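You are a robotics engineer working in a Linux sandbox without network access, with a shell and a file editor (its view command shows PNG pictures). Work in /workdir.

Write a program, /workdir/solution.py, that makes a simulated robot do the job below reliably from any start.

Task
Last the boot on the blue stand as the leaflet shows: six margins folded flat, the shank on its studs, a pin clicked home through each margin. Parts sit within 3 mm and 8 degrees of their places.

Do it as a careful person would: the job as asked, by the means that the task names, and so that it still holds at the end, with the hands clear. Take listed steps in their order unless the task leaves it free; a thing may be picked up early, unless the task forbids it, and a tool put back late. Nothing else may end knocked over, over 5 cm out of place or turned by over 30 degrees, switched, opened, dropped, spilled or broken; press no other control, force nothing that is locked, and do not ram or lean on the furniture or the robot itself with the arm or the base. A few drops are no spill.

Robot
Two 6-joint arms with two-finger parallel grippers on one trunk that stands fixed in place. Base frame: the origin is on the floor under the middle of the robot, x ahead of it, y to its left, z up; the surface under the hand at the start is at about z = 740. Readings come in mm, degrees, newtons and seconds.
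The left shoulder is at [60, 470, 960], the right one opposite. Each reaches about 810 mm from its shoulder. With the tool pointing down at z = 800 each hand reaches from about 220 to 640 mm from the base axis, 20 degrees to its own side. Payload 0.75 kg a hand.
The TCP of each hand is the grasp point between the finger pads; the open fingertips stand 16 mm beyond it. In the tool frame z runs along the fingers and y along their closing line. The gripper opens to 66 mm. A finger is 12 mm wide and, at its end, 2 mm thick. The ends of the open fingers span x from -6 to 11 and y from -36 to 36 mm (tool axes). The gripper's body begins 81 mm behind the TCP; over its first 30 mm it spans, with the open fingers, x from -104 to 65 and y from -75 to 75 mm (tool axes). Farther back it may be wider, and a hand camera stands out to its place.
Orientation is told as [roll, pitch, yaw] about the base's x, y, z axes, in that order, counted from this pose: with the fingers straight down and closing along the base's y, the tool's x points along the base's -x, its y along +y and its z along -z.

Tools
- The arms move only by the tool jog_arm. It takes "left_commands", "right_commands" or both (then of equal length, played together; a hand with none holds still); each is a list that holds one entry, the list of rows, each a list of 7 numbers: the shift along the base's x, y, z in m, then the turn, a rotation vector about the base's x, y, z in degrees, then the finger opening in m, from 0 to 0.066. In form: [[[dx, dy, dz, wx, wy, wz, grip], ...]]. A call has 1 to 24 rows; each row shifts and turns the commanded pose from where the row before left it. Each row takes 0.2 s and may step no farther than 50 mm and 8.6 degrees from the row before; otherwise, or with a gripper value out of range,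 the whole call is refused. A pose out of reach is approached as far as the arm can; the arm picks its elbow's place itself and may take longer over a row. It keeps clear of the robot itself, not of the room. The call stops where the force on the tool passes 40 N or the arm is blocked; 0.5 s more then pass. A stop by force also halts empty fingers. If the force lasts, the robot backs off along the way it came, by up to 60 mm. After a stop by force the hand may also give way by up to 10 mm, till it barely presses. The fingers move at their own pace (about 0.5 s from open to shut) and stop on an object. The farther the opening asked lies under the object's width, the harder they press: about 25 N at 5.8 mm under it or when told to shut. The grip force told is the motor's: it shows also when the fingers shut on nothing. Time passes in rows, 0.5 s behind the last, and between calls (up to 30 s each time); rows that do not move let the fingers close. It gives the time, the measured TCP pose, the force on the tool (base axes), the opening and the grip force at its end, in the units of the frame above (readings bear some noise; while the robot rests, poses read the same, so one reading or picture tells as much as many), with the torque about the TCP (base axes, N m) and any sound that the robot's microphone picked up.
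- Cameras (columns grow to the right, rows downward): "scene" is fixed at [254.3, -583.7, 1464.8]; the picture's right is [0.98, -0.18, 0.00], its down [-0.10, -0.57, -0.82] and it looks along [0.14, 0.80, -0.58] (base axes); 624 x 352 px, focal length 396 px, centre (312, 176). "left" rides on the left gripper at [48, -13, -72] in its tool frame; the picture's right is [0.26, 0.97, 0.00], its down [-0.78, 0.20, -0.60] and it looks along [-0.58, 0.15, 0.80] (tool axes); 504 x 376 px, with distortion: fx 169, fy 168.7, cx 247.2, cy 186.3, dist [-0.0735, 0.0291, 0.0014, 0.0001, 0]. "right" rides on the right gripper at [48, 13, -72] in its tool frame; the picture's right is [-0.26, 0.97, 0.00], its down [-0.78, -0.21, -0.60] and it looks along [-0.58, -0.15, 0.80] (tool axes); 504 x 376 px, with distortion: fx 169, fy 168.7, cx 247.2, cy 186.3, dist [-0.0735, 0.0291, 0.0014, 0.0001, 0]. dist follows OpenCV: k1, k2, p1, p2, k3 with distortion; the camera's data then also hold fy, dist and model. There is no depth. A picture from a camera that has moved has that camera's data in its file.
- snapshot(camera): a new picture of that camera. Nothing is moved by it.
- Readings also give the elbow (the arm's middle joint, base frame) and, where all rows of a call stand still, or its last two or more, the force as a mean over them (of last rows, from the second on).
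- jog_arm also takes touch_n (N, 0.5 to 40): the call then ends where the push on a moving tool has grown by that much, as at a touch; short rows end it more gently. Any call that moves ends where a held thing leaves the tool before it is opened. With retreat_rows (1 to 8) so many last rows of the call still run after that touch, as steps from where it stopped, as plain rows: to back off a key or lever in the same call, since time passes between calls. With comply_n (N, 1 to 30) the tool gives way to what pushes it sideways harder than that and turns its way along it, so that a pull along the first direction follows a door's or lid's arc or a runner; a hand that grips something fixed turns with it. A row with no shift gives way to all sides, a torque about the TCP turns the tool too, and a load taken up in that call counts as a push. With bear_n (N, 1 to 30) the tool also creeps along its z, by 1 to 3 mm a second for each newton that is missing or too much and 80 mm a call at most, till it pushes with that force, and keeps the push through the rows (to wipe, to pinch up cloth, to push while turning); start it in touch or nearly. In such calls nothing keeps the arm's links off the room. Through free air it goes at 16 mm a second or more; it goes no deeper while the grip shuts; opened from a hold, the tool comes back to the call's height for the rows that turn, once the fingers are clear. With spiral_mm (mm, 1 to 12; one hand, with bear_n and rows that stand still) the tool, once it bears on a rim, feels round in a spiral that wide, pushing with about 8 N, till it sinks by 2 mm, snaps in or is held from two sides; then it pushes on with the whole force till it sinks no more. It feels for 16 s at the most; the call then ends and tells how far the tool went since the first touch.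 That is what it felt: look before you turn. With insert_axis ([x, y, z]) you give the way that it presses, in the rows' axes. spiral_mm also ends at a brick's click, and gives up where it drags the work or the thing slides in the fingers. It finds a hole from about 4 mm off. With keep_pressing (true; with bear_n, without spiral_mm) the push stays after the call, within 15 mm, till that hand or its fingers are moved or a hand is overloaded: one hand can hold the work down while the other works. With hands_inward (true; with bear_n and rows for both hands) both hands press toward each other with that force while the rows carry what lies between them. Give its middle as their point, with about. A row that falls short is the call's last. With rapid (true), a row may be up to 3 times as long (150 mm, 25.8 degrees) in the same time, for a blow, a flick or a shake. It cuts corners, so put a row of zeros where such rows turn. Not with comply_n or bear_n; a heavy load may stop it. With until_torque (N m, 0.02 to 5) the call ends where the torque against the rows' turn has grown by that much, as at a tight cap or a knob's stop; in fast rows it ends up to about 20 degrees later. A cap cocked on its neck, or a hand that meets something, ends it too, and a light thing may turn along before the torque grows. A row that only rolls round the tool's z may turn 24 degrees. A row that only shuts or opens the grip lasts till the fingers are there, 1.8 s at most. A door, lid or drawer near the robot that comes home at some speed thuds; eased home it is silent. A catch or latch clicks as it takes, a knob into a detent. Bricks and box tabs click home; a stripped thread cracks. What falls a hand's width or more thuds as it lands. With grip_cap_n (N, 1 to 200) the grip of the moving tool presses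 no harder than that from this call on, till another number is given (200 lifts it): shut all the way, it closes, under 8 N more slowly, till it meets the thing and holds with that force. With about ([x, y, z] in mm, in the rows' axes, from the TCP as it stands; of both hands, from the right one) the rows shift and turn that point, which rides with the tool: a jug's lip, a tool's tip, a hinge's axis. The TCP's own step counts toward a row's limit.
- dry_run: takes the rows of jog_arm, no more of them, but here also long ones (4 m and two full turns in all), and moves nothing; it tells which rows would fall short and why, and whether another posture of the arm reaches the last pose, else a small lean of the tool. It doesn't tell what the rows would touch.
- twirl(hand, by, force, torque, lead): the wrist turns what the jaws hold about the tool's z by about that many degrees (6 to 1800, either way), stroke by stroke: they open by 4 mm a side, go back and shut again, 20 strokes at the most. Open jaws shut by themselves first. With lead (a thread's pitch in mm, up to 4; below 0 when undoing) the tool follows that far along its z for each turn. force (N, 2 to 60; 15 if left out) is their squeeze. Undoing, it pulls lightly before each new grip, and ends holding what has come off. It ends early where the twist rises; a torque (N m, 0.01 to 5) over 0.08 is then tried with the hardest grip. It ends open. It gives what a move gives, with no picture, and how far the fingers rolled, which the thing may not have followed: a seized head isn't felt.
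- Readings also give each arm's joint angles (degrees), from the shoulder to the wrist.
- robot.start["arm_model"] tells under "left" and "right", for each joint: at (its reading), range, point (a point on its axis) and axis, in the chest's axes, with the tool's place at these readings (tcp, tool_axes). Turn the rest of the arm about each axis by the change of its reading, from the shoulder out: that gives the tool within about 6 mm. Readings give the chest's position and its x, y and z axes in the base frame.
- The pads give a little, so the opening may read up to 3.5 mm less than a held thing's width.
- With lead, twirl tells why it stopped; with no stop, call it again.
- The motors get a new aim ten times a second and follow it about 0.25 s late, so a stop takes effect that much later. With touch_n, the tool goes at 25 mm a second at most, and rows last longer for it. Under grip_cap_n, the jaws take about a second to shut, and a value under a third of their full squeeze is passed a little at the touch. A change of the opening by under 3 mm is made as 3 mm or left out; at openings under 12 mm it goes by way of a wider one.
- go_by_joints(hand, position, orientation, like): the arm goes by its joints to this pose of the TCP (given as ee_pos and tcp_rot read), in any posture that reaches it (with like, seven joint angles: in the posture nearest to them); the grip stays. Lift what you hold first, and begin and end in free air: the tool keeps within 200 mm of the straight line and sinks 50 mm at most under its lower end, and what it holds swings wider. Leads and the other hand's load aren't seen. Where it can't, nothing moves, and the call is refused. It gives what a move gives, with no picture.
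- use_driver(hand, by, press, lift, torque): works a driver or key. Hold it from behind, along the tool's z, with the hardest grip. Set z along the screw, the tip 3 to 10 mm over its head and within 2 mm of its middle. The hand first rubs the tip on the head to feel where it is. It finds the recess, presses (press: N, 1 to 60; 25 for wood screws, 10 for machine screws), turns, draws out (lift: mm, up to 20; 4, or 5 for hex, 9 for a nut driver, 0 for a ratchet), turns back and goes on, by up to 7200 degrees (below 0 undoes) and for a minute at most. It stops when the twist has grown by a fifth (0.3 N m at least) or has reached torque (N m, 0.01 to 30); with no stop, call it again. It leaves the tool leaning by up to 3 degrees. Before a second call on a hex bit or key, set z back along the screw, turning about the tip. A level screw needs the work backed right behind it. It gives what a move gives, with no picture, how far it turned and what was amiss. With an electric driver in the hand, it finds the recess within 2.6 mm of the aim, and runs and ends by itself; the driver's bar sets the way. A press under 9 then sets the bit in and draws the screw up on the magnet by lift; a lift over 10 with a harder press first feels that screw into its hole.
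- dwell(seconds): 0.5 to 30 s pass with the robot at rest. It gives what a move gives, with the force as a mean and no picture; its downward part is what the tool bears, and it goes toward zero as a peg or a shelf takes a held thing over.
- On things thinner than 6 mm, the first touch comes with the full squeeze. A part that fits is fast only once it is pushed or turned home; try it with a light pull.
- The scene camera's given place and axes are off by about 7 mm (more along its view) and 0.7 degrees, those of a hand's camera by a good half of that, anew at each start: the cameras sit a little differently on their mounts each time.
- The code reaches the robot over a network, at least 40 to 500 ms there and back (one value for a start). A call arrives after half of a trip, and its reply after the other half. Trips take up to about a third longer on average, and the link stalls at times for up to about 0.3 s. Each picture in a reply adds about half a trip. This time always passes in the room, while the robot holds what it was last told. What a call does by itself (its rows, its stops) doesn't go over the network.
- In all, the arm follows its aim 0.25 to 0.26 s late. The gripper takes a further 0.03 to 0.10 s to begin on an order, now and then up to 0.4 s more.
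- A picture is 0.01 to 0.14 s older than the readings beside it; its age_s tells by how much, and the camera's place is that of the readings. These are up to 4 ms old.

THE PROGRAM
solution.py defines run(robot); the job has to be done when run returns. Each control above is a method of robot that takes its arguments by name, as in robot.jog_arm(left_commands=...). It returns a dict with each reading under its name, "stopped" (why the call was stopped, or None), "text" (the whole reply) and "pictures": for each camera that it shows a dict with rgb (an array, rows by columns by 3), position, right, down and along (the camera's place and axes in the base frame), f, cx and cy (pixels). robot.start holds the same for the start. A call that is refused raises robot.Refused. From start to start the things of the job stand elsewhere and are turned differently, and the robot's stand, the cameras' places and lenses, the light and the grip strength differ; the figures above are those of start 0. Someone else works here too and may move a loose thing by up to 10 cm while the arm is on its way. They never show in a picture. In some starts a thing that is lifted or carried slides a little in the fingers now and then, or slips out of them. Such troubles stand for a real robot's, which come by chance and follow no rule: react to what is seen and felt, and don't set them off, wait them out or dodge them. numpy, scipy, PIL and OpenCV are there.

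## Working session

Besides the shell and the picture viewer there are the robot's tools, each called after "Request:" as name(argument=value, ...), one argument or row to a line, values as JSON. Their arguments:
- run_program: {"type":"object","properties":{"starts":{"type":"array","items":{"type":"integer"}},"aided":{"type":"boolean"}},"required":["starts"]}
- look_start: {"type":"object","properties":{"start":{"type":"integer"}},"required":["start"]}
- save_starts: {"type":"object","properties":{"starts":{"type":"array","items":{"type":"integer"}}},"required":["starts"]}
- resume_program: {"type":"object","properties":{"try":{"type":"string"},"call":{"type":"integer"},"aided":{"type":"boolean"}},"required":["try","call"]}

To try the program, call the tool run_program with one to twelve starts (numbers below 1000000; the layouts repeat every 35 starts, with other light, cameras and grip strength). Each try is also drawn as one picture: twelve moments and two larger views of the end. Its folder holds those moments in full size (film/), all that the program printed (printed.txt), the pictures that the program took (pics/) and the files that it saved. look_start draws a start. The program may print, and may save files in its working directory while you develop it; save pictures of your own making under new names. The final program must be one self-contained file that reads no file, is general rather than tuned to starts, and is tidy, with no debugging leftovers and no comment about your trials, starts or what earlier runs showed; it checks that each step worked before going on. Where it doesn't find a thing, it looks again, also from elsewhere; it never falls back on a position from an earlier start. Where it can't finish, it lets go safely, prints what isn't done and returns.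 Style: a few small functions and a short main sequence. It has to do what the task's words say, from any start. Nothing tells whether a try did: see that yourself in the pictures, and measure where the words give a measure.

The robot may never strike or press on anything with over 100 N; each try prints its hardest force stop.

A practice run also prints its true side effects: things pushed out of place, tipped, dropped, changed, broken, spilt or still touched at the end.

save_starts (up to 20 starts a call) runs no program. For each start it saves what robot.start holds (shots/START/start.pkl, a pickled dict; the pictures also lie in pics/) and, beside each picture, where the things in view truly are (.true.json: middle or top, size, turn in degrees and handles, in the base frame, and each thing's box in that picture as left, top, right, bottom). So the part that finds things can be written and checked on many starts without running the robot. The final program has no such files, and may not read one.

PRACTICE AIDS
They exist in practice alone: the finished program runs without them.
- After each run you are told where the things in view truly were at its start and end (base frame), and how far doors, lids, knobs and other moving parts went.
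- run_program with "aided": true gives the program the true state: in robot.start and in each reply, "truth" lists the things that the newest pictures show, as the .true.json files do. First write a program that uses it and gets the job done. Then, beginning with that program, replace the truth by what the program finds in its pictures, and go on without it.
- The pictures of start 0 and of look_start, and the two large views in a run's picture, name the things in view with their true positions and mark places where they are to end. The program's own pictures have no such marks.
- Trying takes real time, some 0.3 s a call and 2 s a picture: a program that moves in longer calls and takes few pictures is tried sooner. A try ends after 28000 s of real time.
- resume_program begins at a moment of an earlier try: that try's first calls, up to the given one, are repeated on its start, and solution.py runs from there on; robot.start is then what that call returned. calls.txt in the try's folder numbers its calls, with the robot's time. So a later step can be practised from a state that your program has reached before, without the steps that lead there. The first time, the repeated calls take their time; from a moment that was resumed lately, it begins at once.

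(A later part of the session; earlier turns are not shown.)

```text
truly, parts that move: near ball margin turns from 0 (shut) to 80 (open) degrees: 77.9 at the start, -0 to 77.9 on the way, -0 at the end; near waist margin turns from 0 (shut) to 80 (open) degrees: 75.9 at the start, -0 to 75.9 on the way, -0 at the end; near heel margin turns from 0 (shut) to 80 (open) degrees: 77.1 at the start, -0 to 77.1 on the way, -0 at the end; far waist margin turns from 0 (shut) to 80 (open) degrees: 74.1 at the start, -0 to 74.1 on the way, -0 at the end; far ball margin turns from 0 (shut) to 80 (open) degrees: 76.6 at the start, -0 to 76.6 on the way, -0 at the end; far heel margin turns from 0 (shut) to 80 (open) degrees: 74.5 at the start, -0 to 74.5 on the way, -0 at the end
gather, attempt 1: a pin is not plain to see

start 1070: the program ran to its end; ended at 1207 s after 635 calls; force stops 0; side effects: none; picture: runs/051_start1070/film.png
truly, at the start (base frame, mm): steel shank middle [493.0, -70.0, 762.0], turned -90.0 degrees; red lasting pin middle [311.0, -219.0, 746.0], turned -108.0 degrees; red lasting pin middle [546.0, -3.0, 746.0], turned 87.0 degrees; red lasting pin middle [330.0, -36.0, 746.0], turned -3.0 degrees; red lasting pin middle [343.0, 11.0, 746.0], turned -79.0 degrees; red lasting pin middle [471.0, -198.0, 746.0], turned 80.0 degrees; red lasting pin middle [300.0, -151.0, 746.0], turned -41.0 degrees; near ball margin middle [424.0, 121.0, 926.0], turned to 77.9 degrees (shut 0.0, open 80.0); near waist margin middle [430.0, 174.0, 926.0], turned to 75.9 degrees (shut 0.0, open 80.0); near heel margin middle [434.0, 227.0, 926.0], turned to 77.1 degrees (shut 0.0, open 80.0); far ball margin middle [500.0, 121.0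, 926.0], turned to 76.6 degrees (shut 0.0, open 80.0); far waist margin middle [496.0, 174.0, 926.0], turned to 74.1 degrees (shut 0.0, open 80.0); far heel margin middle [492.0, 227.0, 926.0], turned to 74.5 degrees (shut 0.0, open 80.0); pin block middle [448.0, -70.0, 750.0], turned -90.0 degrees; orange heel lift middle [460.0, -320.0, 744.0], turned -88.0 degrees
truly, at the end (base frame, mm): steel shank middle [464.0, 193.0, 919.0], turned 90.0 degrees; red lasting pin middle [487.0, 174.0, 923.0], turned 75.0 degrees; red lasting pin middle [439.0, 174.0, 923.0], turned 91.0 degrees; red lasting pin middle [483.0, 227.0, 923.0], turned 148.0 degrees; red lasting pin middle [434.0, 121.0, 923.0], turned 92.0 degrees; red lasting pin middle [443.0, 227.0, 923.0], turned 78.0 degrees; red lasting pin middle [491.0, 121.0, 923.0], turned 45.0 degrees; near heel margin middle [441.0, 227.0, 917.0], turned to -0.0 degrees (shut 0.0, open 80.0); orange flannel middle [404.0, 559.0, 759.0], its own corners [[318.0, 555.0, 741.0], [412.0, 491.0, 742.0], [508.0, 558.0, 742.0], [342.0, 647.0, 745.0]], 30% lying open; far heel margin middle [485.0, 227.0, 917.0], turned to -0.0 degrees (shut 0.0, open 80.0); brown heel lift middle [369.0, -410.0, 744.0], turned -100.0 degrees; near waist margin middle [437.0, 173.0, 917.0], turned to -0.0 degrees (shut 0.0, open 80.0); press bar middle [338.0, -595.0, 746.0], turned -90.0 degrees; far waist margin middle [489.0, 173.0, 917.0], turned to -0.0 degrees (shut 0.0, open 80.0); near ball margin middle [432.0, 121.0, 917.0], turned to -0.0 degrees (shut 0.0, open 80.0); orange heel lift middle [460.0, -320.0, 744.0], turned -88.0 degrees
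truly, parts that move: near ball margin turns from 0 (shut) to 80 (open) degrees: 77.9 at the start, -0 to 77.9 on the way, -0 at the end; near waist margin turns from 0 (shut) to 80 (open) degrees: 75.9 at the start, -0 to 75.9 on the way, -0 at the end; near heel margin turns from 0 (shut) to 80 (open) degrees: 77.1 at the start, -0 to 77.1 on the way, -0 at the end; far ball margin turns from 0 (shut) to 80 (open) degrees: 76.6 at the start, -0 to 76.6 on the way, -0 at the end; far waist margin turns from 0 (shut) to 80 (open) degrees: 74.1 at the start, -0 to 74.1 on the way, -0 at the end; far heel margin turns from 0 (shut) to 80 (open) degrees: 74.5 at the start, -0 to 74.5 on the way, -0 at the end
set_pin, attempt 1: a pin is not plain to see

start 1071: the program ran to its end; ended at 959 s after 532 calls; force stops 1, the hardest at 40 N; side effects: none; picture: runs/051_start1071/film.png
truly, at the start (base frame, mm): steel shank middle [443.0, 80.0, 762.0], turned -90.0 degrees; red lasting pin middle [466.0, -50.0, 746.0], turned 123.0 degrees; red lasting pin middle [271.0, 30.0, 746.0], turned -81.0 degrees; red lasting pin middle [326.0, 216.0, 746.0], turned -178.0 degrees; red lasting pin middle [265.0, 216.0, 746.0], turned -160.0 degrees; red lasting pin middle [450.0, -3.0, 746.0], turned 20.0 degrees; red lasting pin middle [415.0, -51.0, 746.0], turned -112.0 degrees; near waist margin middle [380.0, 324.0, 926.0], turned to 75.9 degrees (shut 0.0, open 80.0); near heel margin middle [384.0, 377.0, 926.0], turned to 77.1 degrees (shut 0.0, open 80.0); near ball margin middle [374.0, 271.0, 926.0], turned to 77.9 degrees (shut 0.0, open 80.0); far waist margin middle [446.0, 324.0, 926.0], turned to 74.1 degrees (shut 0.0, open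 80.0); far heel margin middle [442.0, 377.0, 926.0], turned to 74.5 degrees (shut 0.0, open 80.0); far ball margin middle [450.0, 271.0, 926.0], turned to 76.6 degrees (shut 0.0, open 80.0); pin block middle [398.0, 80.0, 750.0], turned -90.0 degrees; orange heel lift middle [410.0, -170.0, 744.0], turned -88.0 degrees; brown heel lift middle [319.0, -260.0, 744.0], turned -100.0 degrees
truly, at the end (base frame, mm): steel shank middle [414.0, 344.0, 919.0], turned 90.0 degrees; red lasting pin middle [393.0, 377.0, 923.0], turned 127.0 degrees; red lasting pin middle [440.0, 271.0, 923.0], turned 75.0 degrees; red lasting pin middle [433.0, 377.0, 923.0], turned 106.0 degrees; red lasting pin middle [437.0, 324.0, 923.0], turned 68.0 degrees; red lasting pin middle [389.0, 324.0, 923.0], turned 146.0 degrees; red lasting pin middle [384.0, 271.0, 923.0], turned 89.0 degrees; near heel margin middle [391.0, 377.0, 917.0], turned to -0.0 degrees (shut 0.0, open 80.0); far heel margin middle [435.0, 377.0, 917.0], turned to -0.0 degrees (shut 0.0, open 80.0); near waist margin middle [387.0, 323.0, 917.0], turned to -0.0 degrees (shut 0.0, open 80.0); far waist margin middle [439.0, 323.0, 917.0], turned to -0.0 degrees (shut 0.0, open 80.0); near ball margin middle [382.0, 271.0, 917.0], turned to -0.0 degrees (shut 0.0, open 80.0); far ball margin middle [443.0, 271.0, 917.0], turned to -0.0 degrees (shut 0.0, open 80.0); press bar middle [288.0, -445.0, 746.0], turned -90.0 degrees; orange heel lift middle [320.0, -630.0, 744.0], turned -83.0 degrees; brown heel lift middle [319.0, -260.0, 744.0], turned -100.0 degrees
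truly, parts that move: near waist margin turns from 0 (shut) to 80 (open) degrees: 75.9 at the start, -0 to 75.9 on the way, -0 at the end; near heel margin turns from 0 (shut) to 80 (open) degrees: 77.1 at the start, -0 to 77.1 on the way, -0 at the end; near ball margin turns from 0 (shut) to 80 (open) degrees: 77.9 at the start, -0 to 77.9 on the way, -0 at the end; far waist margin turns from 0 (shut) to 80 (open) degrees: 74.1 at the start, -0 to 74.1 on the way, -0 at the end; far heel margin turns from 0 (shut) to 80 (open) degrees: 74.5 at the start, -0 to 74.5 on the way, -0 at the end; far ball margin turns from 0 (shut) to 80 (open) degrees: 76.6 at the start, -0 to 76.6 on the way, -0 at the end

start 1072: the program ran to its end; ended at 1240 s after 669 calls; force stops 0; side effects: none; picture: runs/051_start1072/film.png
truly, at the start (base frame, mm): steel shank middle [443.0, -20.0, 762.0], turned -90.0 degrees; red lasting pin middle [493.0, 62.0, 746.0], turned 129.0 degrees; red lasting pin middle [328.0, 175.0, 746.0], turned 153.0 degrees; red lasting pin middle [534.0, -42.0, 746.0], turned -12.0 degrees; red lasting pin middle [329.0, -134.0, 746.0], turned 121.0 degrees; red lasting pin middle [273.0, -54.0, 746.0], turned -108.0 degrees; red lasting pin middle [534.0, 82.0, 746.0], turned -105.0 degrees; near heel margin middle [384.0, 277.0, 926.0], turned to 77.1 degrees (shut 0.0, open 80.0); near waist margin middle [380.0, 224.0, 926.0], turned to 75.9 degrees (shut 0.0, open 80.0); far heel margin middle [442.0, 277.0, 926.0], turned to 74.5 degrees (shut 0.0, open 80.0); far waist margin middle [446.0, 224.0, 926.0], turned to 74.1 degrees (shut 0.0, open 80.0); near ball margin middle [374.0, 171.0, 926.0], turned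 to 77.9 degrees (shut 0.0, open 80.0); far ball margin middle [450.0, 171.0, 926.0], turned to 76.6 degrees (shut 0.0, open 80.0); pin block middle [398.0, -20.0, 750.0], turned -90.0 degrees; orange heel lift middle [410.0, -270.0, 744.0], turned -88.0 degrees; black top piece middle [498.0, -270.0, 744.0], turned -98.0 degrees
truly, at the end (base frame, mm): steel shank middle [414.0, 244.0, 919.0], turned 90.0 degrees; red lasting pin middle [441.0, 171.0, 923.0], turned 107.0 degrees; red lasting pin middle [384.0, 171.0, 923.0], turned 85.0 degrees; red lasting pin middle [393.0, 277.0, 923.0], turned 106.0 degrees; red lasting pin middle [389.0, 224.0, 923.0], turned 98.0 degrees; red lasting pin middle [437.0, 224.0, 923.0], turned 88.0 degrees; red lasting pin middle [433.0, 277.0, 923.0], turned 99.0 degrees; near heel margin middle [391.0, 277.0, 917.0], turned to -0.0 degrees (shut 0.0, open 80.0); far heel margin middle [435.0, 277.0, 917.0], turned to -0.0 degrees (shut 0.0, open 80.0); near waist margin middle [387.0, 223.0, 917.0], turned to -0.0 degrees (shut 0.0, open 80.0); press bar middle [288.0, -545.0, 746.0], turned -90.0 degrees; far waist margin middle [439.0, 223.0, 917.0], turned to -0.0 degrees (shut 0.0, open 80.0); brown heel lift middle [319.0, -360.0, 744.0], turned -100.0 degrees; orange flannel middle [354.0, 609.0, 759.0], its own corners [[269.0, 605.0, 741.0], [362.0, 541.0, 742.0], [458.0, 608.0, 742.0], [292.0, 697.0, 745.0]], 30% lying open; near ball margin middle [382.0, 171.0, 917.0], turned to -0.0 degrees (shut 0.0, open 80.0); far ball margin middle [443.0, 171.0, 917.0], turned to -0.0 degrees (shut 0.0, open 80.0)
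truly, parts that move: near heel margin turns from 0 (shut) to 80 (open) degrees: 77.1 at the start, -0 to 77.1 on the way, -0 at the end; near waist margin turns from 0 (shut) to 80 (open) degrees: 75.9 at the start, -0 to 75.9 on the way, -0 at the end; far heel margin turns from 0 (shut) to 80 (open) degrees: 74.5 at the start, -0 to 74.5 on the way, -0 at the end; far waist margin turns from 0 (shut) to 80 (open) degrees: 74.1 at the start, -0 to 74.1 on the way, -0 at the end; near ball margin turns from 0 (shut) to 80 (open) degrees: 77.9 at the start, -0 to 77.9 on the way, -0 at the end; far ball margin turns from 0 (shut) to 80 (open) degrees: 76.6 at the start, -0 to 76.6 on the way, -0 at the end

start 1073: the program ran to its end; ended at 1170 s after 655 calls; force stops 0; side effects: none; picture: runs/051_start1073/film.png
truly, at the start (base frame, mm): steel shank middle [543.0, -20.0, 762.0], turned -90.0 degrees; red lasting pin middle [387.0, 13.0, 746.0], turned 1.0 degrees; red lasting pin middle [521.0, -109.0, 746.0], turned 15.0 degrees; red lasting pin middle [392.0, 125.0, 746.0], turned 16.0 degrees; red lasting pin middle [344.0, -113.0, 746.0], turned 21.0 degrees; red lasting pin middle [505.0, 8.0, 752.0], turned -174.0 degrees; red lasting pin middle [411.0, -110.0, 746.0], turned -161.0 degrees; near ball margin middle [474.0, 171.0, 926.0], turned to 77.9 degrees (shut 0.0, open 80.0); near waist margin middle [480.0, 224.0, 926.0], turned to 75.9 degrees (shut 0.0, open 80.0); near heel margin middle [484.0, 277.0, 926.0], turned to 77.1 degrees (shut 0.0, open 80.0); far ball margin middle [550.0, 171.0, 926.0], turned to 76.6 degrees (shut 0.0, open 80.0); far waist margin middle [546.0, 224.0, 926.0], turned to 74.1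 degrees (shut 0.0, open 80.0); far heel margin middle [542.0, 277.0, 926.0], turned to 74.5 degrees (shut 0.0, open 80.0); pin block middle [498.0, -20.0, 750.0], turned -90.0 degrees; orange heel lift middle [510.0, -270.0, 744.0], turned -88.0 degrees; brown heel lift middle [419.0, -360.0, 744.0], turned -100.0 degrees
truly, at the end (base frame, mm): steel shank middle [513.0, 244.0, 919.0], turned 90.0 degrees; red lasting pin middle [537.0, 224.0, 923.0], turned 80.0 degrees; red lasting pin middle [489.0, 224.0, 923.0], turned 73.0 degrees; red lasting pin middle [533.0, 277.0, 923.0], turned 93.0 degrees; red lasting pin middle [540.0, 171.0, 923.0], turned 98.0 degrees; red lasting pin middle [493.0, 277.0, 923.0], turned -30.0 degrees; red lasting pin middle [484.0, 172.0, 923.0], turned 100.0 degrees; near heel margin middle [491.0, 277.0, 917.0], turned to -0.0 degrees (shut 0.0, open 80.0); far heel margin middle [535.0, 277.0, 917.0], turned to -0.0 degrees (shut 0.0, open 80.0); near waist margin middle [487.0, 223.0, 917.0], turned to -0.0 degrees (shut 0.0, open 80.0); press bar middle [388.0, -545.0, 746.0], turned -90.0 degrees; orange flannel middle [454.0, 609.0, 759.0], its own corners [[369.0, 605.0, 741.0], [462.0, 541.0, 742.0], [558.0, 608.0, 742.0], [392.0, 697.0, 745.0]], 30% lying open; far waist margin middle [539.0, 223.0, 917.0], turned to -0.0 degrees (shut 0.0, open 80.0); near ball margin middle [482.0, 171.0, 917.0], turned to -0.0 degrees (shut 0.0, open 80.0); brown heel lift middle [419.0, -360.0, 744.0], turned -100.0 degrees; far ball margin middle [543.0, 171.0, 917.0], turned to -0.0 degrees (shut 0.0, open 80.0)
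truly, parts that move: near ball margin turns from 0 (shut) to 80 (open) degrees: 77.9 at the start, -0 to 77.9 on the way, -0 at the end; near waist margin turns from 0 (shut) to 80 (open) degrees: 75.9 at the start, -0 to 75.9 on the way, -0 at the end; near heel margin turns from 0 (shut) to 80 (open) degrees: 77.1 at the start, -0 to 77.1 on the way, -0 at the end; far ball margin turns from 0 (shut) to 80 (open) degrees: 76.6 at the start, -0 to 76.6 on the way, -0 at the end; far waist margin turns from 0 (shut) to 80 (open) degrees: 74.1 at the start, -0 to 74.1 on the way, -0 at the end; far heel margin turns from 0 (shut) to 80 (open) degrees: 74.5 at the start, -0 to 74.5 on the way, -0 at the end
set_pin, attempt 1: a pin is not plain to see

start 1074: the program ran to its end; ended at 1297 s after 702 calls; force stops 0; side effects: none; picture: runs/051_start1074/film.png
truly, at the start (base frame, mm): steel shank middle [493.0, -70.0, 762.0], turned -90.0 degrees; red lasting pin middle [376.0, 90.0, 746.0], turned 14.0 degrees; red lasting pin middle [525.0, -78.0, 751.0], turned -30.0 degrees; red lasting pin middle [555.0, -149.0, 746.0], turned -50.0 degrees; red lasting pin middle [421.0, -202.0, 746.0], turned -106.0 degrees; red lasting pin middle [328.0, -112.0, 746.0], turned 100.0 degrees; near waist margin middle [430.0, 174.0, 926.0], turned to 75.9 degrees (shut 0.0, open 80.0); near ball margin middle [424.0, 121.0, 926.0], turned to 77.9 degrees (shut 0.0, open 80.0); near heel margin middle [434.0, 227.0, 926.0], turned to 77.1 degrees (shut 0.0, open 80.0); far waist margin middle [496.0, 174.0, 926.0], turned to 74.1 degrees (shut 0.0, open 80.0); far heel margin middle [492.0, 227.0, 926.0], turned to 74.5 degrees (shut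 0.0, open 80.0); far ball margin middle [500.0, 121.0, 926.0], turned to 76.6 degrees (shut 0.0, open 80.0); pin block middle [448.0, -70.0, 750.0], turned -90.0 degrees; orange heel lift middle [460.0, -320.0, 744.0], turned -88.0 degrees; brown heel lift middle [369.0, -410.0, 744.0], turned -100.0 degrees; black top piece middle [548.0, -320.0, 744.0], turned -98.0 degrees
truly, at the end (base frame, mm): red lasting pin middle [525.0, -78.0, 752.0], turned -28.0 degrees; red lasting pin middle [549.0, -77.0, 746.0], turned -22.0 degrees; brown heel lift middle [369.0, -410.0, 744.0], turned -100.0 degrees; press bar middle [338.0, -595.0, 746.0], turned -90.0 degrees; orange heel lift middle [460.0, -320.0, 744.0], turned -88.0 degrees; cream heel lift middle [550.0, -410.0, 744.0], turned -100.0 degrees; brass wing nut middle [578.0, -535.0, 750.0], turned -110.0 degrees; black top piece middle [548.0, -320.0, 744.0], turned -98.0 degrees; orange heel lift middle [370.0, -780.0, 744.0], turned -83.0 degrees
truly, parts that move: near waist margin turns from 0 (shut) to 80 (open) degrees: 75.9 at the start, -0 to 75.9 on the way, 0 at the end; near ball margin turns from 0 (shut) to 80 (open) degrees: 77.9 at the start, -0 to 77.9 on the way, -0 at the end; near heel margin turns from 0 (shut) to 80 (open) degrees: 77.1 at the start, -0 to 77.1 on the way, -0 at the end; far waist margin turns from 0 (shut) to 80 (open) degrees: 74.1 at the start, -0 to 74.1 on the way, -0 at the end; far heel margin turns from 0 (shut) to 80 (open) degrees: 74.5 at the start, -0 to 74.5 on the way, -0 at the end; far ball margin turns from 0 (shut) to 80 (open) degrees: 76.6 at the start, -0 to 76.6 on the way, -0 at the end
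set_pin, attempt 1: a pin is not plain to see
set_pin, attempt 2: a pin is not plain to see
set_pin, attempt 3: a pin is not plain to see
set_pin, attempt 4: a pin is not plain to see
set_pin, attempt 5: a pin is not plain to see
set_pin, attempt 6: no more pins are to be seen
set_pin, attempt 7: no more pins are to be seen
set_pin, attempt 8: no more pins are to be seen
Stopped: no more pins are to be seen. Not done: 2 of the pins.
```

View /workdir/runs/051_start1074/film.png

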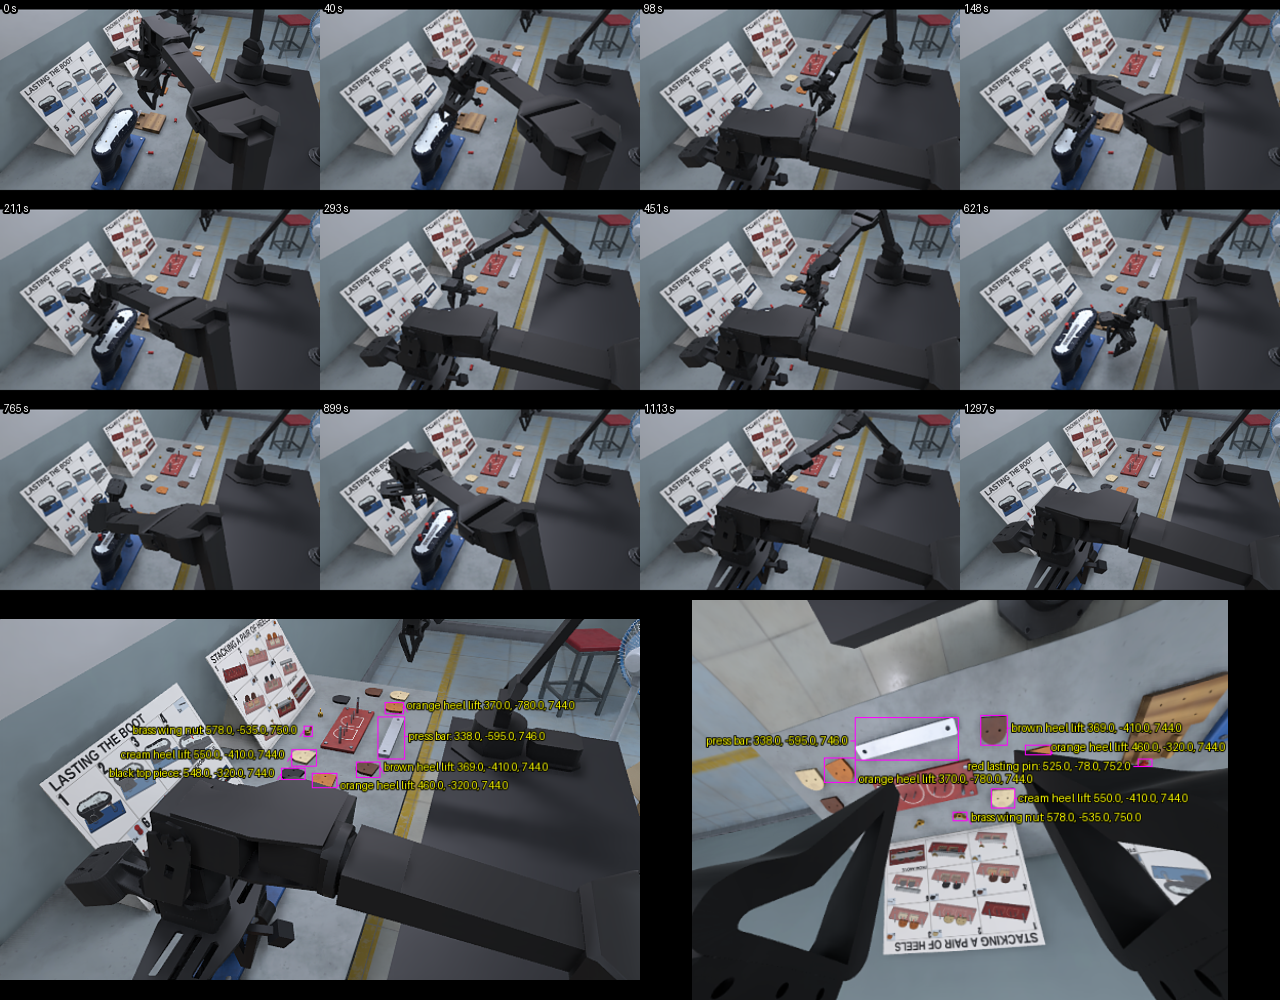

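```bash
cd /workdir && cat src/p5_find.py; ls runs/051_start1074 runs/051_start1074/film; ls runs/051_start1074/pics | wc -l
```

```text
# ---------------------------------------------------------------- finding the parts

# Places on the table, told from the boot, with the hand's heading and tilt for a wide look at them.
OVERVIEWS = {'left': [(100, -90, -80, 20), (-120, 80, -40, 0), (-120, -60, -10, 0), (-130, -200, -70, 0), (20, -300, -40, 20),
                      (-60, -370, -10, 20)],
             'right': [(-110, -380, 10, 0), (40, -340, 40, 15), (-100, -220, 70, 10), (90, -200, 70, 30)]}
RIMS = np.array([[x, 5.7 * np.cos(a * RAD), 5.7 * np.sin(a * RAD)] for x in (-9.6, 9.6) for a in range(0, 360, 15)])
SPOKES = np.array([rz(a)[:2, 0] for a in range(0, 360, 20)]).T
SQUARE = np.array([rz(a)[:2, 0] / np.abs(rz(a)[:2, 0]).max() for a in range(0, 360, 6)])


def overviews(arm, room):
    swing = np.sin(np.array([1.3, 2.2, 4.1]) * room.rounds)
    for x, y, heading, tilt in OVERVIEWS[arm.side]:
        target = room.boot([x + 30 * swing[0], y + 50 * swing[1], TABLE - SOLE])
        yield look(arm, room, target, 290, held_like(heading + 25 * swing[2], tilt), 35)


def loose_pins(room, views):
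    """The places of the pins that are in no hole of the boot, the surest first."""
    def loose(at):
        x, y, _ = room.boot.inverse()(at)
        return -240 < x < 240 and -560 < y < 260 and all(norm(at - room.boot(DOTS[k] + 13 * UP)) > 10 for k in room.pinned)
    return [at for at in triangulate(views) if loose(at)][:6 - len(room.pinned)]


def blob_at(view, point, within):
    """The red patch nearest to the line of sight to a pin, in a list of one or none."""
    camera = view.camera()

    def miss(blob):
        return norm(np.cross(point - camera.at, unit(camera.axes @ blob.ray)))
    return sorted((blob for blob in red_blobs(view) if miss(blob) < within and pin_sized(blob, point)), key=miss)[:1]


def outline_miss(blob, pin):
    """How a patch differs from the outline of this pin's head: by a shift at a depth of 1, and in shape, in pixels."""
    miss = (blob.outline @ SPOKES).max(0) - (blob.view.flat(pin(RIMS)) @ SPOKES).max(0)
    shift = SPOKES @ miss * 2 / len(miss)
    return shift, (miss - shift @ SPOKES - 0.9 * miss.mean()) * blob.view.lens[0, 0]


def in_tray(pin):
    """Whether a pin lies in the block's tray, whose wall hides its lower side and leaves the fingers little room."""
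    return -1 < pin.at[2] - TRAY < 6 and abs(pin.axes[2, 0]) < 0.3


def fit_pin(blobs, at):
    """The pose of the pin's head that fits these patches best, and how many pixels it misses their shape by."""
    def pose(x):
        return Pose(x[:3], rz(x[3]) @ ry(x[4]))

    def misses(x):
        shifts, shapes = zip(*(outline_miss(blob, pose(x)) for blob in blobs))
        return np.r_[np.ravel(shapes), np.ravel(shifts) * 250, (x[:3] - at) / 20, np.sin(2 * x[4] * RAD) * 2]
    fits = [optimize.least_squares(misses, np.r_[at, start], loss='soft_l1', f_scale=0.5, x_scale=[1, 1, 1, 5, 5], ftol=1e-4,
                                   max_nfev=30) for start in ((0, 0), (45, 0), (90, 0), (135, 0), (0, 85))]
    fit = min(fits, key=lambda fit: fit.cost)
    pin = pose(fit.x)
    if in_tray(pin):
        pin = pose(np.r_[fit.x[:2], TRAY, fit.x[3], 0])
    elif abs(pin.axes[2, 0]) < 0.15:
        pin = pose(np.r_[fit.x[:4], 0])
    return pin, np.abs(fit.fun[:len(blobs) * SPOKES.shape[1]]).mean()


def shaft(view, pin):
    """How plainly a thin bright or dark line stands out from the head along its first axis."""
    sight = unit(pin.at - view.camera().at)
    away = pin.axes[:, 0] @ sight
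    hidden = 11.5 + 6 * max(away, 0) / np.sqrt(1.001 - away ** 2)
    if hidden > 17 or away < -0.75:
        return 0.
    line = pin(np.outer(np.linspace(hidden, 19, 8), [1, 0, 0]))
    strip = view.colours(line + np.arange(-4, 4.1, 0.5)[:, None, None] * unit(np.cross(pin.axes[:, 0], sight)))
    shade = np.log(strip.mean((1, 2)) + 20)
    steps_up = np.array([shade[5:-5] - shade[:-10], shade[5:-5] - shade[10:]])
    return max(0., steps_up.min(0).max(), (-steps_up).min(0).max())


def spot_pin(view, pin, axes):
    """The pin's pose as this one picture corrects it, along the first two of these axes."""
    plane = Pose(pin.at, axes)
    eye, rims = plane.inverse()(view.camera().at), (plane.inverse() * pin)(RIMS)
    shadow = (rims + (rims - eye) * rims[:, 2:] / (eye[2] - rims[:, 2:]))[:, 1::-1]
    pattern = cv2.fillConvexPoly(np.zeros((241, 241), np.float32), cv2.convexHull(np.int32(4 * shadow + 120.5)), 1)
    pattern -= cv2.blur(pattern, (21, 21))
    colours = view.colours(plane(level_grid(ORIGIN, (38, 38), 0.25)))
    red = (redness(colours) / (colours[..., 0] + 20)).clip(0, 0.6)
    _, score, _, (column, row) = cv2.minMaxLoc(cv2.matchTemplate(red, pattern, cv2.TM_CCORR))
    if score < 0.03 * np.abs(pattern).sum() or min(row, column, 64 - row, 64 - column) < 2:
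        raise Trouble('the pin is not where it was')
    return Pose(plane([row / 4 - 8, column / 4 - 8, 0]), pin.axes)


def block_outline(grow):
    """Points round the block's foot and round its top."""
    x, y = (SQUARE * [52 + grow, 75 + grow] + [0, -45]).T
    return np.vstack([np.c_[x, y, np.full(len(x), -22)], np.c_[x, y, np.where(y < -48, -2, -16)]])


def woodiness(colours):
    return (-np.diff(colours).max(-1) / (colours[..., 0] + 20) / 0.15).clip(0, 1)


def spot_block(room, views, guess):
    """Note the block's pose as these pictures correct a guess, if they show enough of its outline."""
    seen = guess
    for step in (6, 2, 0.7):
        poses = [seen * Pose(step * np.array([x, y, 0]), rz(0.6 * step * spin))
                 for x, y, spin in product(range(-4, 5), repeat=3)]
        inner, outer = (np.array([pose(outline) for pose in poses]) for outline in map(block_outline, (-step - 1, step + 1)))
        scores = np.mean([woodiness(view.colours(inner)) - woodiness(view.colours(outer)) for view in views], (0, 2))
        seen = poses[scores.argmax()]
    room.block = seen if scores.max() > 0.18 else room.block or guess


def nearer_arm(room, at):
    """The arm that gets the easier close look at a place; the left one if there is little in it."""
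    return min(room.arms, key=lambda arm: viewpoint(arm, room, at, 115, from_above(at, []), 15)[0] + 2 * (arm is room.right))


def locate_pin(room, at):
    """Look at a pin from near till its pose is plain, and which end is its point."""
    arm, views, blobs = nearer_arm(room, at), [], []
    for _ in range(5):
        views.append(look(arm, room, at, 115, from_above(at, views), 15))
        blobs += blob_at(views[-1], at, 12)
        if len(views) - len(blobs) > 1:
            break
        if len(blobs) > 1:
            pin, miss = fit_pin(blobs, at)
            ways = [pin, pin * Pose(ORIGIN, rz(180))]
            ahead, behind = (sum(shaft(blob.view, way) for blob in blobs) + 0.2 * (way.axes[2, 0] < -0.8) for way in ways)
            if miss < 1 and abs(ahead - behind) > 0.12 / (len(blobs) - 1) + 0.3 * min(ahead, behind):
                if room.block:
                    spot_block(room, views, room.block)
                return ways[int(behind > ahead)]
    raise Trouble('a pin is not plain to see')


def edge_field(views, plane, half, cell):
    """The edges that these pictures show on a plane (strength by cos and sin of twice their angle), and the tint."""
    grid, total, weights = plane(level_grid(ORIGIN, half, cell)), 0, 1e-12
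    for view in views:
        image = np.sqrt(view.colours(grid))
        slope = ((cv2.Sobel(image, -1, 0, 1) + 1j * cv2.Sobel(image, -1, 1, 0)) ** 2).sum(2) / (8 * cell) ** 2
        edge = slope / (np.abs(slope) + 0.25 * np.sqrt(np.abs(slope)) + 1e-9)
        lit = cv2.blur(image.max(2), (int(20 / cell) | 1,) * 2).clip(0, 10)
        weight = (lit ** 6 / norm(grid - view.camera().at) ** 3)[..., None]
        total = total + weight * np.dstack([edge.real, edge.imag, np.ptp(image, axis=2) / (image.max(2) + 1)])
        weights = weights + weight
    return np.float32(total / (weights + 0.002))


def shank_score(field, cell):
    """How plainly a shank shows at each cell of an edge field, lying along its rows' direction."""
    def mean(layer, x, y, length, width):
        blurred = cv2.blur(layer, (int(width / cell) | 1, int(length / cell) | 1))
        return cv2.warpAffine(blurred, np.float32([[1, 0, -y / cell], [0, 1, -x / cell]]), blurred.shape[::-1])
    crosswise, tint = field
    sides = [-mean(crosswise, x, y, 40, 0) for x in (-22, 22) for y in (-6.5, 6.5)]
    caps = [mean(crosswise, x, 0, 0, 7) for x in (-47.6, 47.6)]
    holes = [mean(crosswise, x, 0, 0, 2) for x in (-35.6, -31.4, 31.4, 35.6)]
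    beyond = [-mean(crosswise, x, y, 8, 0) for x in (-55, 55) for y in (-6.5, 6.5)]
    score = np.mean(sides, 0) + np.min(sides, 0) + np.mean(caps, 0) + np.mean(holes, 0) - np.mean(beyond, 0).clip(0)
    return score * (1 - 3 * mean(tint, 0, 0, 84, 8)).clip(0)


def best_shank(views, plane, reach, cell, rises=(0,), spins=(0,)):
    """The score and the pose of the likeliest shank within reach of a plane's middle, at these heights and turns."""
    half, options = cell * np.ceil((norm(np.array(reach)) + 64) / cell), []
    places = level_grid(ORIGIN, (half, half), cell)
    for rise in rises:
        field = edge_field(views, plane.moved(rise * UP), (half, half), cell)
        for spin in spins:
            spun = places @ rz(spin).T
            turned = cv2.remap(field, *np.float32((spun[..., 1::-1] + half) / cell).transpose(2, 0, 1), cv2.INTER_LINEAR)
            score = shank_score((turned[..., :2] @ np.float32(rz(2 * spin)[:2, 0]), turned[..., 2]), cell)
            score *= (np.abs(spun[..., :2]) <= reach).all(2)
            options.append((score.max(), plane.moved(rise * UP) * Pose(spun.reshape(-1, 3)[score.argmax()], rz(spin))))
    return max(options, key=lambda option: option[0])


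def spot_shank(view, shank, axes):
    """The shank's pose as this one picture corrects it. In the fingers it may show too faintly for that."""
    score, seen = best_shank([view], Pose(shank.at, axes), (9, 4), 0.5)
    if score < 0.6 and not view.arm.held:
        raise Trouble('the shank is not where it was')
    return seen if score > 1.2 else shank


def locate_shank(room, shank):
    """Look at the shank from near, for its exact pose."""
    arm, views = nearer_arm(room, shank.at), []
    for _ in range(2):
        views.append(look(arm, room, shank.at, 125, from_above(shank.at, views), 15))
    _, shank = best_shank(views, shank, (15, 15), 1., range(-4, 5, 2), range(-12, 13, 2))
    score, shank = best_shank(views, shank, (3, 3), 0.5, range(-2, 3), np.arange(-2, 2.1, 0.5))
    if score < 1.1:
        raise Trouble('the shank is not plain to see')
    return shank


def boot_views(room):
    for heading, tilt in ((-80, 5), (-10, 10), (-45, 35)):
        yield look(room.left, room, room.boot([0, 5, 0]), 140, held_like(heading, tilt), 15)


def survey(room, views):
    """Note where the loose pins lie, and the shank unless it is seated: on its rails, the table or the sole.
    On the sole it has to show more plainly, since the margins' edges look like it."""
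    room.pins = loose_pins(room, views)
    if not room.seated:
        places = [([0, -130, RAILS - SOLE], (200, 330)), ([0, -130, TABLE + 2 - SOLE], (200, 360)), ([0, 0, 5], (30, 70))]
        found = [best_shank(views, Pose(room.boot(at), np.eye(3)), reach, 2., spins=range(-177, 0, 6)) for at, reach in places]
        score, room.shank = max(found, key=lambda option: option[0] - 0.15 * (option[1].at[2] > SOLE))
        if score > 0.65 and abs(room.shank.at[2] - RAILS) < 1:
            spot_block(room, views, room.shank)
    if room.block:
        spot_block(room, views, room.block)


def look_round(room):
    """Survey the table anew, from other places than the last time."""
    survey(room, [*boot_views(room), *overviews(room.left, room), *overviews(room.right, room)])


runs/051_start1074:
calls.txt
film
film.png
pics
printed.txt
solution.py

runs/051_start1074/film:
00_0s.png
01_40s.png
02_98s.png
03_148s.png
04_211s.png
05_293s.png
06_451s.png
07_621s.png
08_765s.png
09_899s.png
10_1113s.png
11_1297s.png
344
```

```bash
cd /workdir && cat dev/follow.py; cat src/p3_see.py; tail -5 runs/051_start1074/calls.txt; ls runs/051_start1074/pics | tail -4
```

```text
# crops round a base-frame point in all pictures of a try that see it
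import json,glob,os,sys,cv2,numpy as np
run=sys.argv[1]; P=np.array(eval(sys.argv[2]),float); half=float(sys.argv[3]); lo,hi=int(sys.argv[4]),int(sys.argv[5]); ims=[]
for f in sorted(glob.glob('/workdir/runs/%s/pics/*.json'%run),key=lambda f:int(os.path.basename(f).split('_')[0])):
    n=os.path.basename(f)[:-5]; k=int(n.split('_')[0])
    if 'scene' in n or not lo<=k<=hi: continue
    j=json.load(open(f)); R=np.array([j['right'],j['down'],j['along']]); l=R@(P-j['position'])
    if l[2]<50 or np.linalg.norm(l)>float(sys.argv[6]): continue
    K=np.array([[j['f'],0,j['cx']],[0,j['fy'],j['cy']],[0,0,1]])
    g=np.arange(half,-half,-half/75); X,Y=np.meshgrid(g,g,indexing='ij'); W=P+np.stack([X,Y,0*X],-1)
    L=(W.reshape(-1,3)-j['position'])@R.T
    px=cv2.projectPoints(L,np.zeros(3),np.zeros(3),K,np.array(j['dist'],float))[0].reshape(150,150,2).astype(np.float32)
    if not (20<px[75,75,0]<484 and 10<px[75,75,1]<280): continue
    im=cv2.remap(cv2.imread(f[:-5]+'.png'),px[...,0],px[...,1],cv2.INTER_CUBIC); cv2.putText(im,n[:-3],(2,14),0,.5,(0,255,255),1); ims.append(im)
print(len(ims)); ims=ims[:48]
while len(ims)%8: ims.append(0*ims[0])
cv2.imwrite('/workdir/v/a.png',np.vstack([np.hstack(ims[i:i+8]) for i in range(0,len(ims),8)]))
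# ---------------------------------------------------------------- seeing

SIGHT = np.array([-0.26, 0, 0.966])      # the middle of the camera's free view past the fingers, tool frame
# The insole's holes (near toe to heel, far toe to heel), the tack in its toe and its studs, told like the boot's boxes.
DOTS = np.array([[-29.1, -52.8, 0], [-23.8, 0.2, 0], [-19.7, 52.7, 0], [27.4, -52.9, 0], [24.1, 0.1, 0],
                 [20.5, 52.6, 0], [0.6, -91.4, -1], [0.23, -14.4, 3], [0.45, 52.6, 3]])


class View:
    """A hand camera's picture, scaled so that the table is a middle grey. Its place follows the arm's calibration."""

    def __init__(self, arm, picture):
        self.arm, self.raw, rgb = arm, arm.raw.copy(), np.asarray(picture['rgb'], np.float32)
        arm.greys.append(np.median(rgb[:len(rgb) // 2], (0, 1)))
        self.rgb = np.float32(rgb * 115 / np.median(arm.greys, 0).clip(1))
        self.lens = np.array([[picture['f'], 0, picture['cx'] - 0.5],
                              [0, picture.get('fy', picture['f']), picture['cy'] - 0.5], [0, 0, 1]])
        self.dist = np.array(picture.get('dist', np.zeros(5)), float)

    def camera(self, error=None):
        error, mount = self.arm.error if error is None else error, self.arm.mount
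        tool = chain(SHOULDER[self.arm.side] + error[12:], self.raw + error[:6])[0]
        return tool * Pose(mount.at + error[6:9], mount.axes @ turn(error[9:12]))

    def rays(self, pixels):
        """Directions in the camera's frame, scaled to a depth of 1."""
        seen = (np.reshape(pixels, (-1, 2)) - self.lens[:2, 2]) / np.diag(self.lens)[:2]
        flat = seen
        for _ in range(12):
            flat = flat + seen - self.distorted(flat)
        return np.c_[flat, np.ones(len(flat))]

    def distorted(self, flat):
        k1, k2, p1, p2, k3 = self.dist
        x, y = flat[..., 0], flat[..., 1]
        r = np.minimum(x * x + y * y, 4.5)
        gain = 1 + r * (k1 + r * (k2 + r * k3))
        return np.stack([x * gain + 2 * p1 * x * y + p2 * (r + 2 * x * x),
                         y * gain + p1 * (r + 2 * y * y) + 2 * p2 * x * y], -1)

    def flat(self, points):
        local = self.camera().inverse()(points)
        return local[..., :2] / np.maximum(local[..., 2:], 1e-3)

    def pixels(self, points):
        return self.distorted(self.flat(points)) * np.diag(self.lens)[:2] + self.lens[:2, 2]

    def colours(self, points):
        """The picture's colours at these places (rows by columns by 3); black outside it."""
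        pixels = self.pixels(points).clip(-9, 9999).astype(np.float32)
        return cv2.remap(self.rgb, pixels[..., 0], pixels[..., 1], cv2.INTER_LINEAR)

    def on_level(self, rays, height):
        camera = self.camera()
        rays = rays @ camera.axes.T
        return camera.at + rays * ((height - camera.at[2]) / np.minimum(rays[:, 2:], -1e-3))


def level_grid(middle, half, cell):
    """Places on a level rectangle, rows along x."""
    x, y = (np.arange(-h, h + cell, cell) for h in half)
    return middle + np.stack(np.meshgrid(x, y, [0.], indexing='ij'), -1)[:, :, 0]


def dark_dots(view):
    """Rays to the small dark dots on white ground."""
    grey = view.rgb.mean(2)
    ground = cv2.morphologyEx(grey, cv2.MORPH_CLOSE, cv2.getStructuringElement(cv2.MORPH_ELLIPSE, (9, 9)))
    darkest = (grey == cv2.erode(grey, np.ones((5, 5)))) & (grey < 0.86 * ground) & (ground > 120)
    found = []
    for row, column in np.argwhere(darkest[7:-7, 7:-7]):
        patch = grey[row:row + 15, column:column + 15]
        shade = 0.4 * patch[7, 7] + 0.6 * ground[row + 7, column + 7] - patch
        labels, _ = ndimage.label(shade > 0, np.ones((3, 3)))
        dot = labels == labels[7, 7]
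        if dot.sum() == dot[1:-1, 1:-1].sum():
            found.append(np.add(ndimage.center_of_mass(shade * dot), [row, column])[::-1])
    return view.rays(found)


Blob = namedtuple('Blob', 'view ray size outline')


def redness(colours):
    red, green, blue = np.moveaxis(colours, -1, 0)
    return np.minimum(red - green, red - 2 * green + blue)


def red_blobs(view):
    """The whole red patches: the ray to the middle, the solid angle and the outline at a depth of 1."""
    chroma = redness(view.rgb)
    labels, _ = ndimage.label(ndimage.binary_dilation(cv2.blur(chroma / (view.rgb[..., 0] + 20), (2, 2)) > 0.3))
    found = []
    for k, box in enumerate(ndimage.find_objects(labels), 1):
        if any(s.start < 2 or s.stop > n - 2 or s.stop - s.start > 130 for s, n in zip(box, labels.shape)):
            continue
        box = tuple(slice(s.start - 2, s.stop + 2) for s in box)
        patch = chroma[box] * ndimage.binary_dilation(labels[box] == k)
        cover = patch / np.maximum(cv2.dilate(patch, np.ones((5, 5))), 0.3 * patch.max() + 1)
        mask = cv2.resize(cover, None, fx=6, fy=6, interpolation=cv2.INTER_LINEAR) > 0.5
        contours = cv2.findContours(mask.astype(np.uint8), cv2.RETR_EXTERNAL, cv2.CHAIN_APPROX_SIMPLE)[0]
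        if mask.sum() < 36 * 5:
            continue
        hull = cv2.convexHull(max(contours, key=cv2.contourArea))[:, 0]
        outline = view.rays((hull + 0.5) / 6 - 0.5 + [box[1].start, box[0].start])[:, :2]
        m = cv2.moments((outline * 100).astype(np.float32))
        if m['m00'] > 0:
            ray = np.array([m['m10'] / m['m00'] / 100, m['m01'] / m['m00'] / 100, 1])
            found.append(Blob(view, ray, m['m00'] / 1e4 / norm(ray) ** 3, outline))
    return found


def pin_sized(blob, point):
    return 70 < blob.size * norm(point - blob.view.camera().at) ** 2 < 380


def triangulate(views):
    """The places of the pins that two or more of these pictures agree on, the surest first."""
    blobs = [blob for view in views for blob in red_blobs(view)]
    eyes = np.array([blob.view.camera().at for blob in blobs])
    rays = np.array([unit(blob.view.camera().axes @ blob.ray) for blob in blobs])

    def meeting(ids):
        across = np.eye(3) - rays[ids, :, None] * rays[ids, None]
        return np.linalg.solve(across.sum(0) + 1e-9 * np.eye(3), np.einsum('nij,nj->i', across, eyes[ids]))

    def witnesses(point):
        miss = norm(np.cross(point - eyes, rays)) / (3 + 0.012 * norm(point - eyes))
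        return [(k, miss[k]) for k in np.flatnonzero(miss < 1) if pin_sized(blobs[k], point)]
    options = []
    for i, j in combinations(range(len(blobs)), 2):
        if blobs[i].view is not blobs[j].view and rays[i] @ rays[j] < 0.99:
            point = meeting([i, j])
            if -8 < point[2] - TABLE < 40 or 0 < point[2] - SOLE < 25:
                seen = witnesses(point)
                options.append((sum(1.5 - miss for _, miss in seen) - abs(point[2] - TABLE - 6) / 400, [k for k, _ in seen]))
    pins, used = [], set()
    for _, ids in sorted(options, reverse=True):
        if len({blobs[k].view for k in ids}) >= 2 and not used & set(ids):
            used |= set(ids)
            point = meeting(ids)
            if all(norm(point - other) > 14 for other in pins):
                pins.append(point)
    return pins


def viewpoint(arm, room, target, far, prefer, margin=20.):
    """The cost and the pose of a clear place for the tool that shows the target from about that far."""
    distance, best = room.obstacles(but=target), (np.inf, None)
    for heading, tilt, farther in product(range(-180, 180, 20), range(-30, 61, 10), (1, 1.4, 2)):
        tool = placed(arm.mount.at + far * farther * SIGHT, target, attitude(heading, tilt))
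        cost = prefer(tool) + 8 * (farther - 1)
        if cost < best[0]:
            line = np.linspace(target, tool(arm.mount.at), 16)[3:]
            cost += strain(arm, tool, distance, 66, margin) + 3 * np.maximum(0, 1 - distance(line) / 12).sum()
            best = min(best, (cost, tool), key=lambda option: option[0])
    return best


def look(arm, room, target, far, prefer, margin=20.):
    _, tool = cheapest([viewpoint(arm, room, target, far, prefer, margin)], 'the %s camera gets no view' % arm.side)
    arm.opening = 66.
    travel(arm, room, tool)
    return arm.snap()


def held_like(heading, tilt):
    return lambda tool: (norm(rotvec(tool.axes @ attitude(heading, tilt).T)) / 14) ** 2


def from_above(target, earlier):
    """Prefer steep views that differ from the earlier ones."""
    sights = np.array([unit(target - view.camera().at) for view in earlier]).reshape(-1, 3)

    def prefer(tool):
        sight = tool.axes @ SIGHT
        return 12 * (1 + sight[2]) + 25 * (np.maximum(0, 0.7 - norm(sights - sight)) ** 2).sum()
    return prefer


698 1287.9 s jog_arm
699 1289.7 s jog_arm
700 1290.7 s jog_arm
701 1292.5 s jog_arm
702 1297.0 s jog_arm
754_right.json
754_right.png
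756_right.json
756_right.png
```

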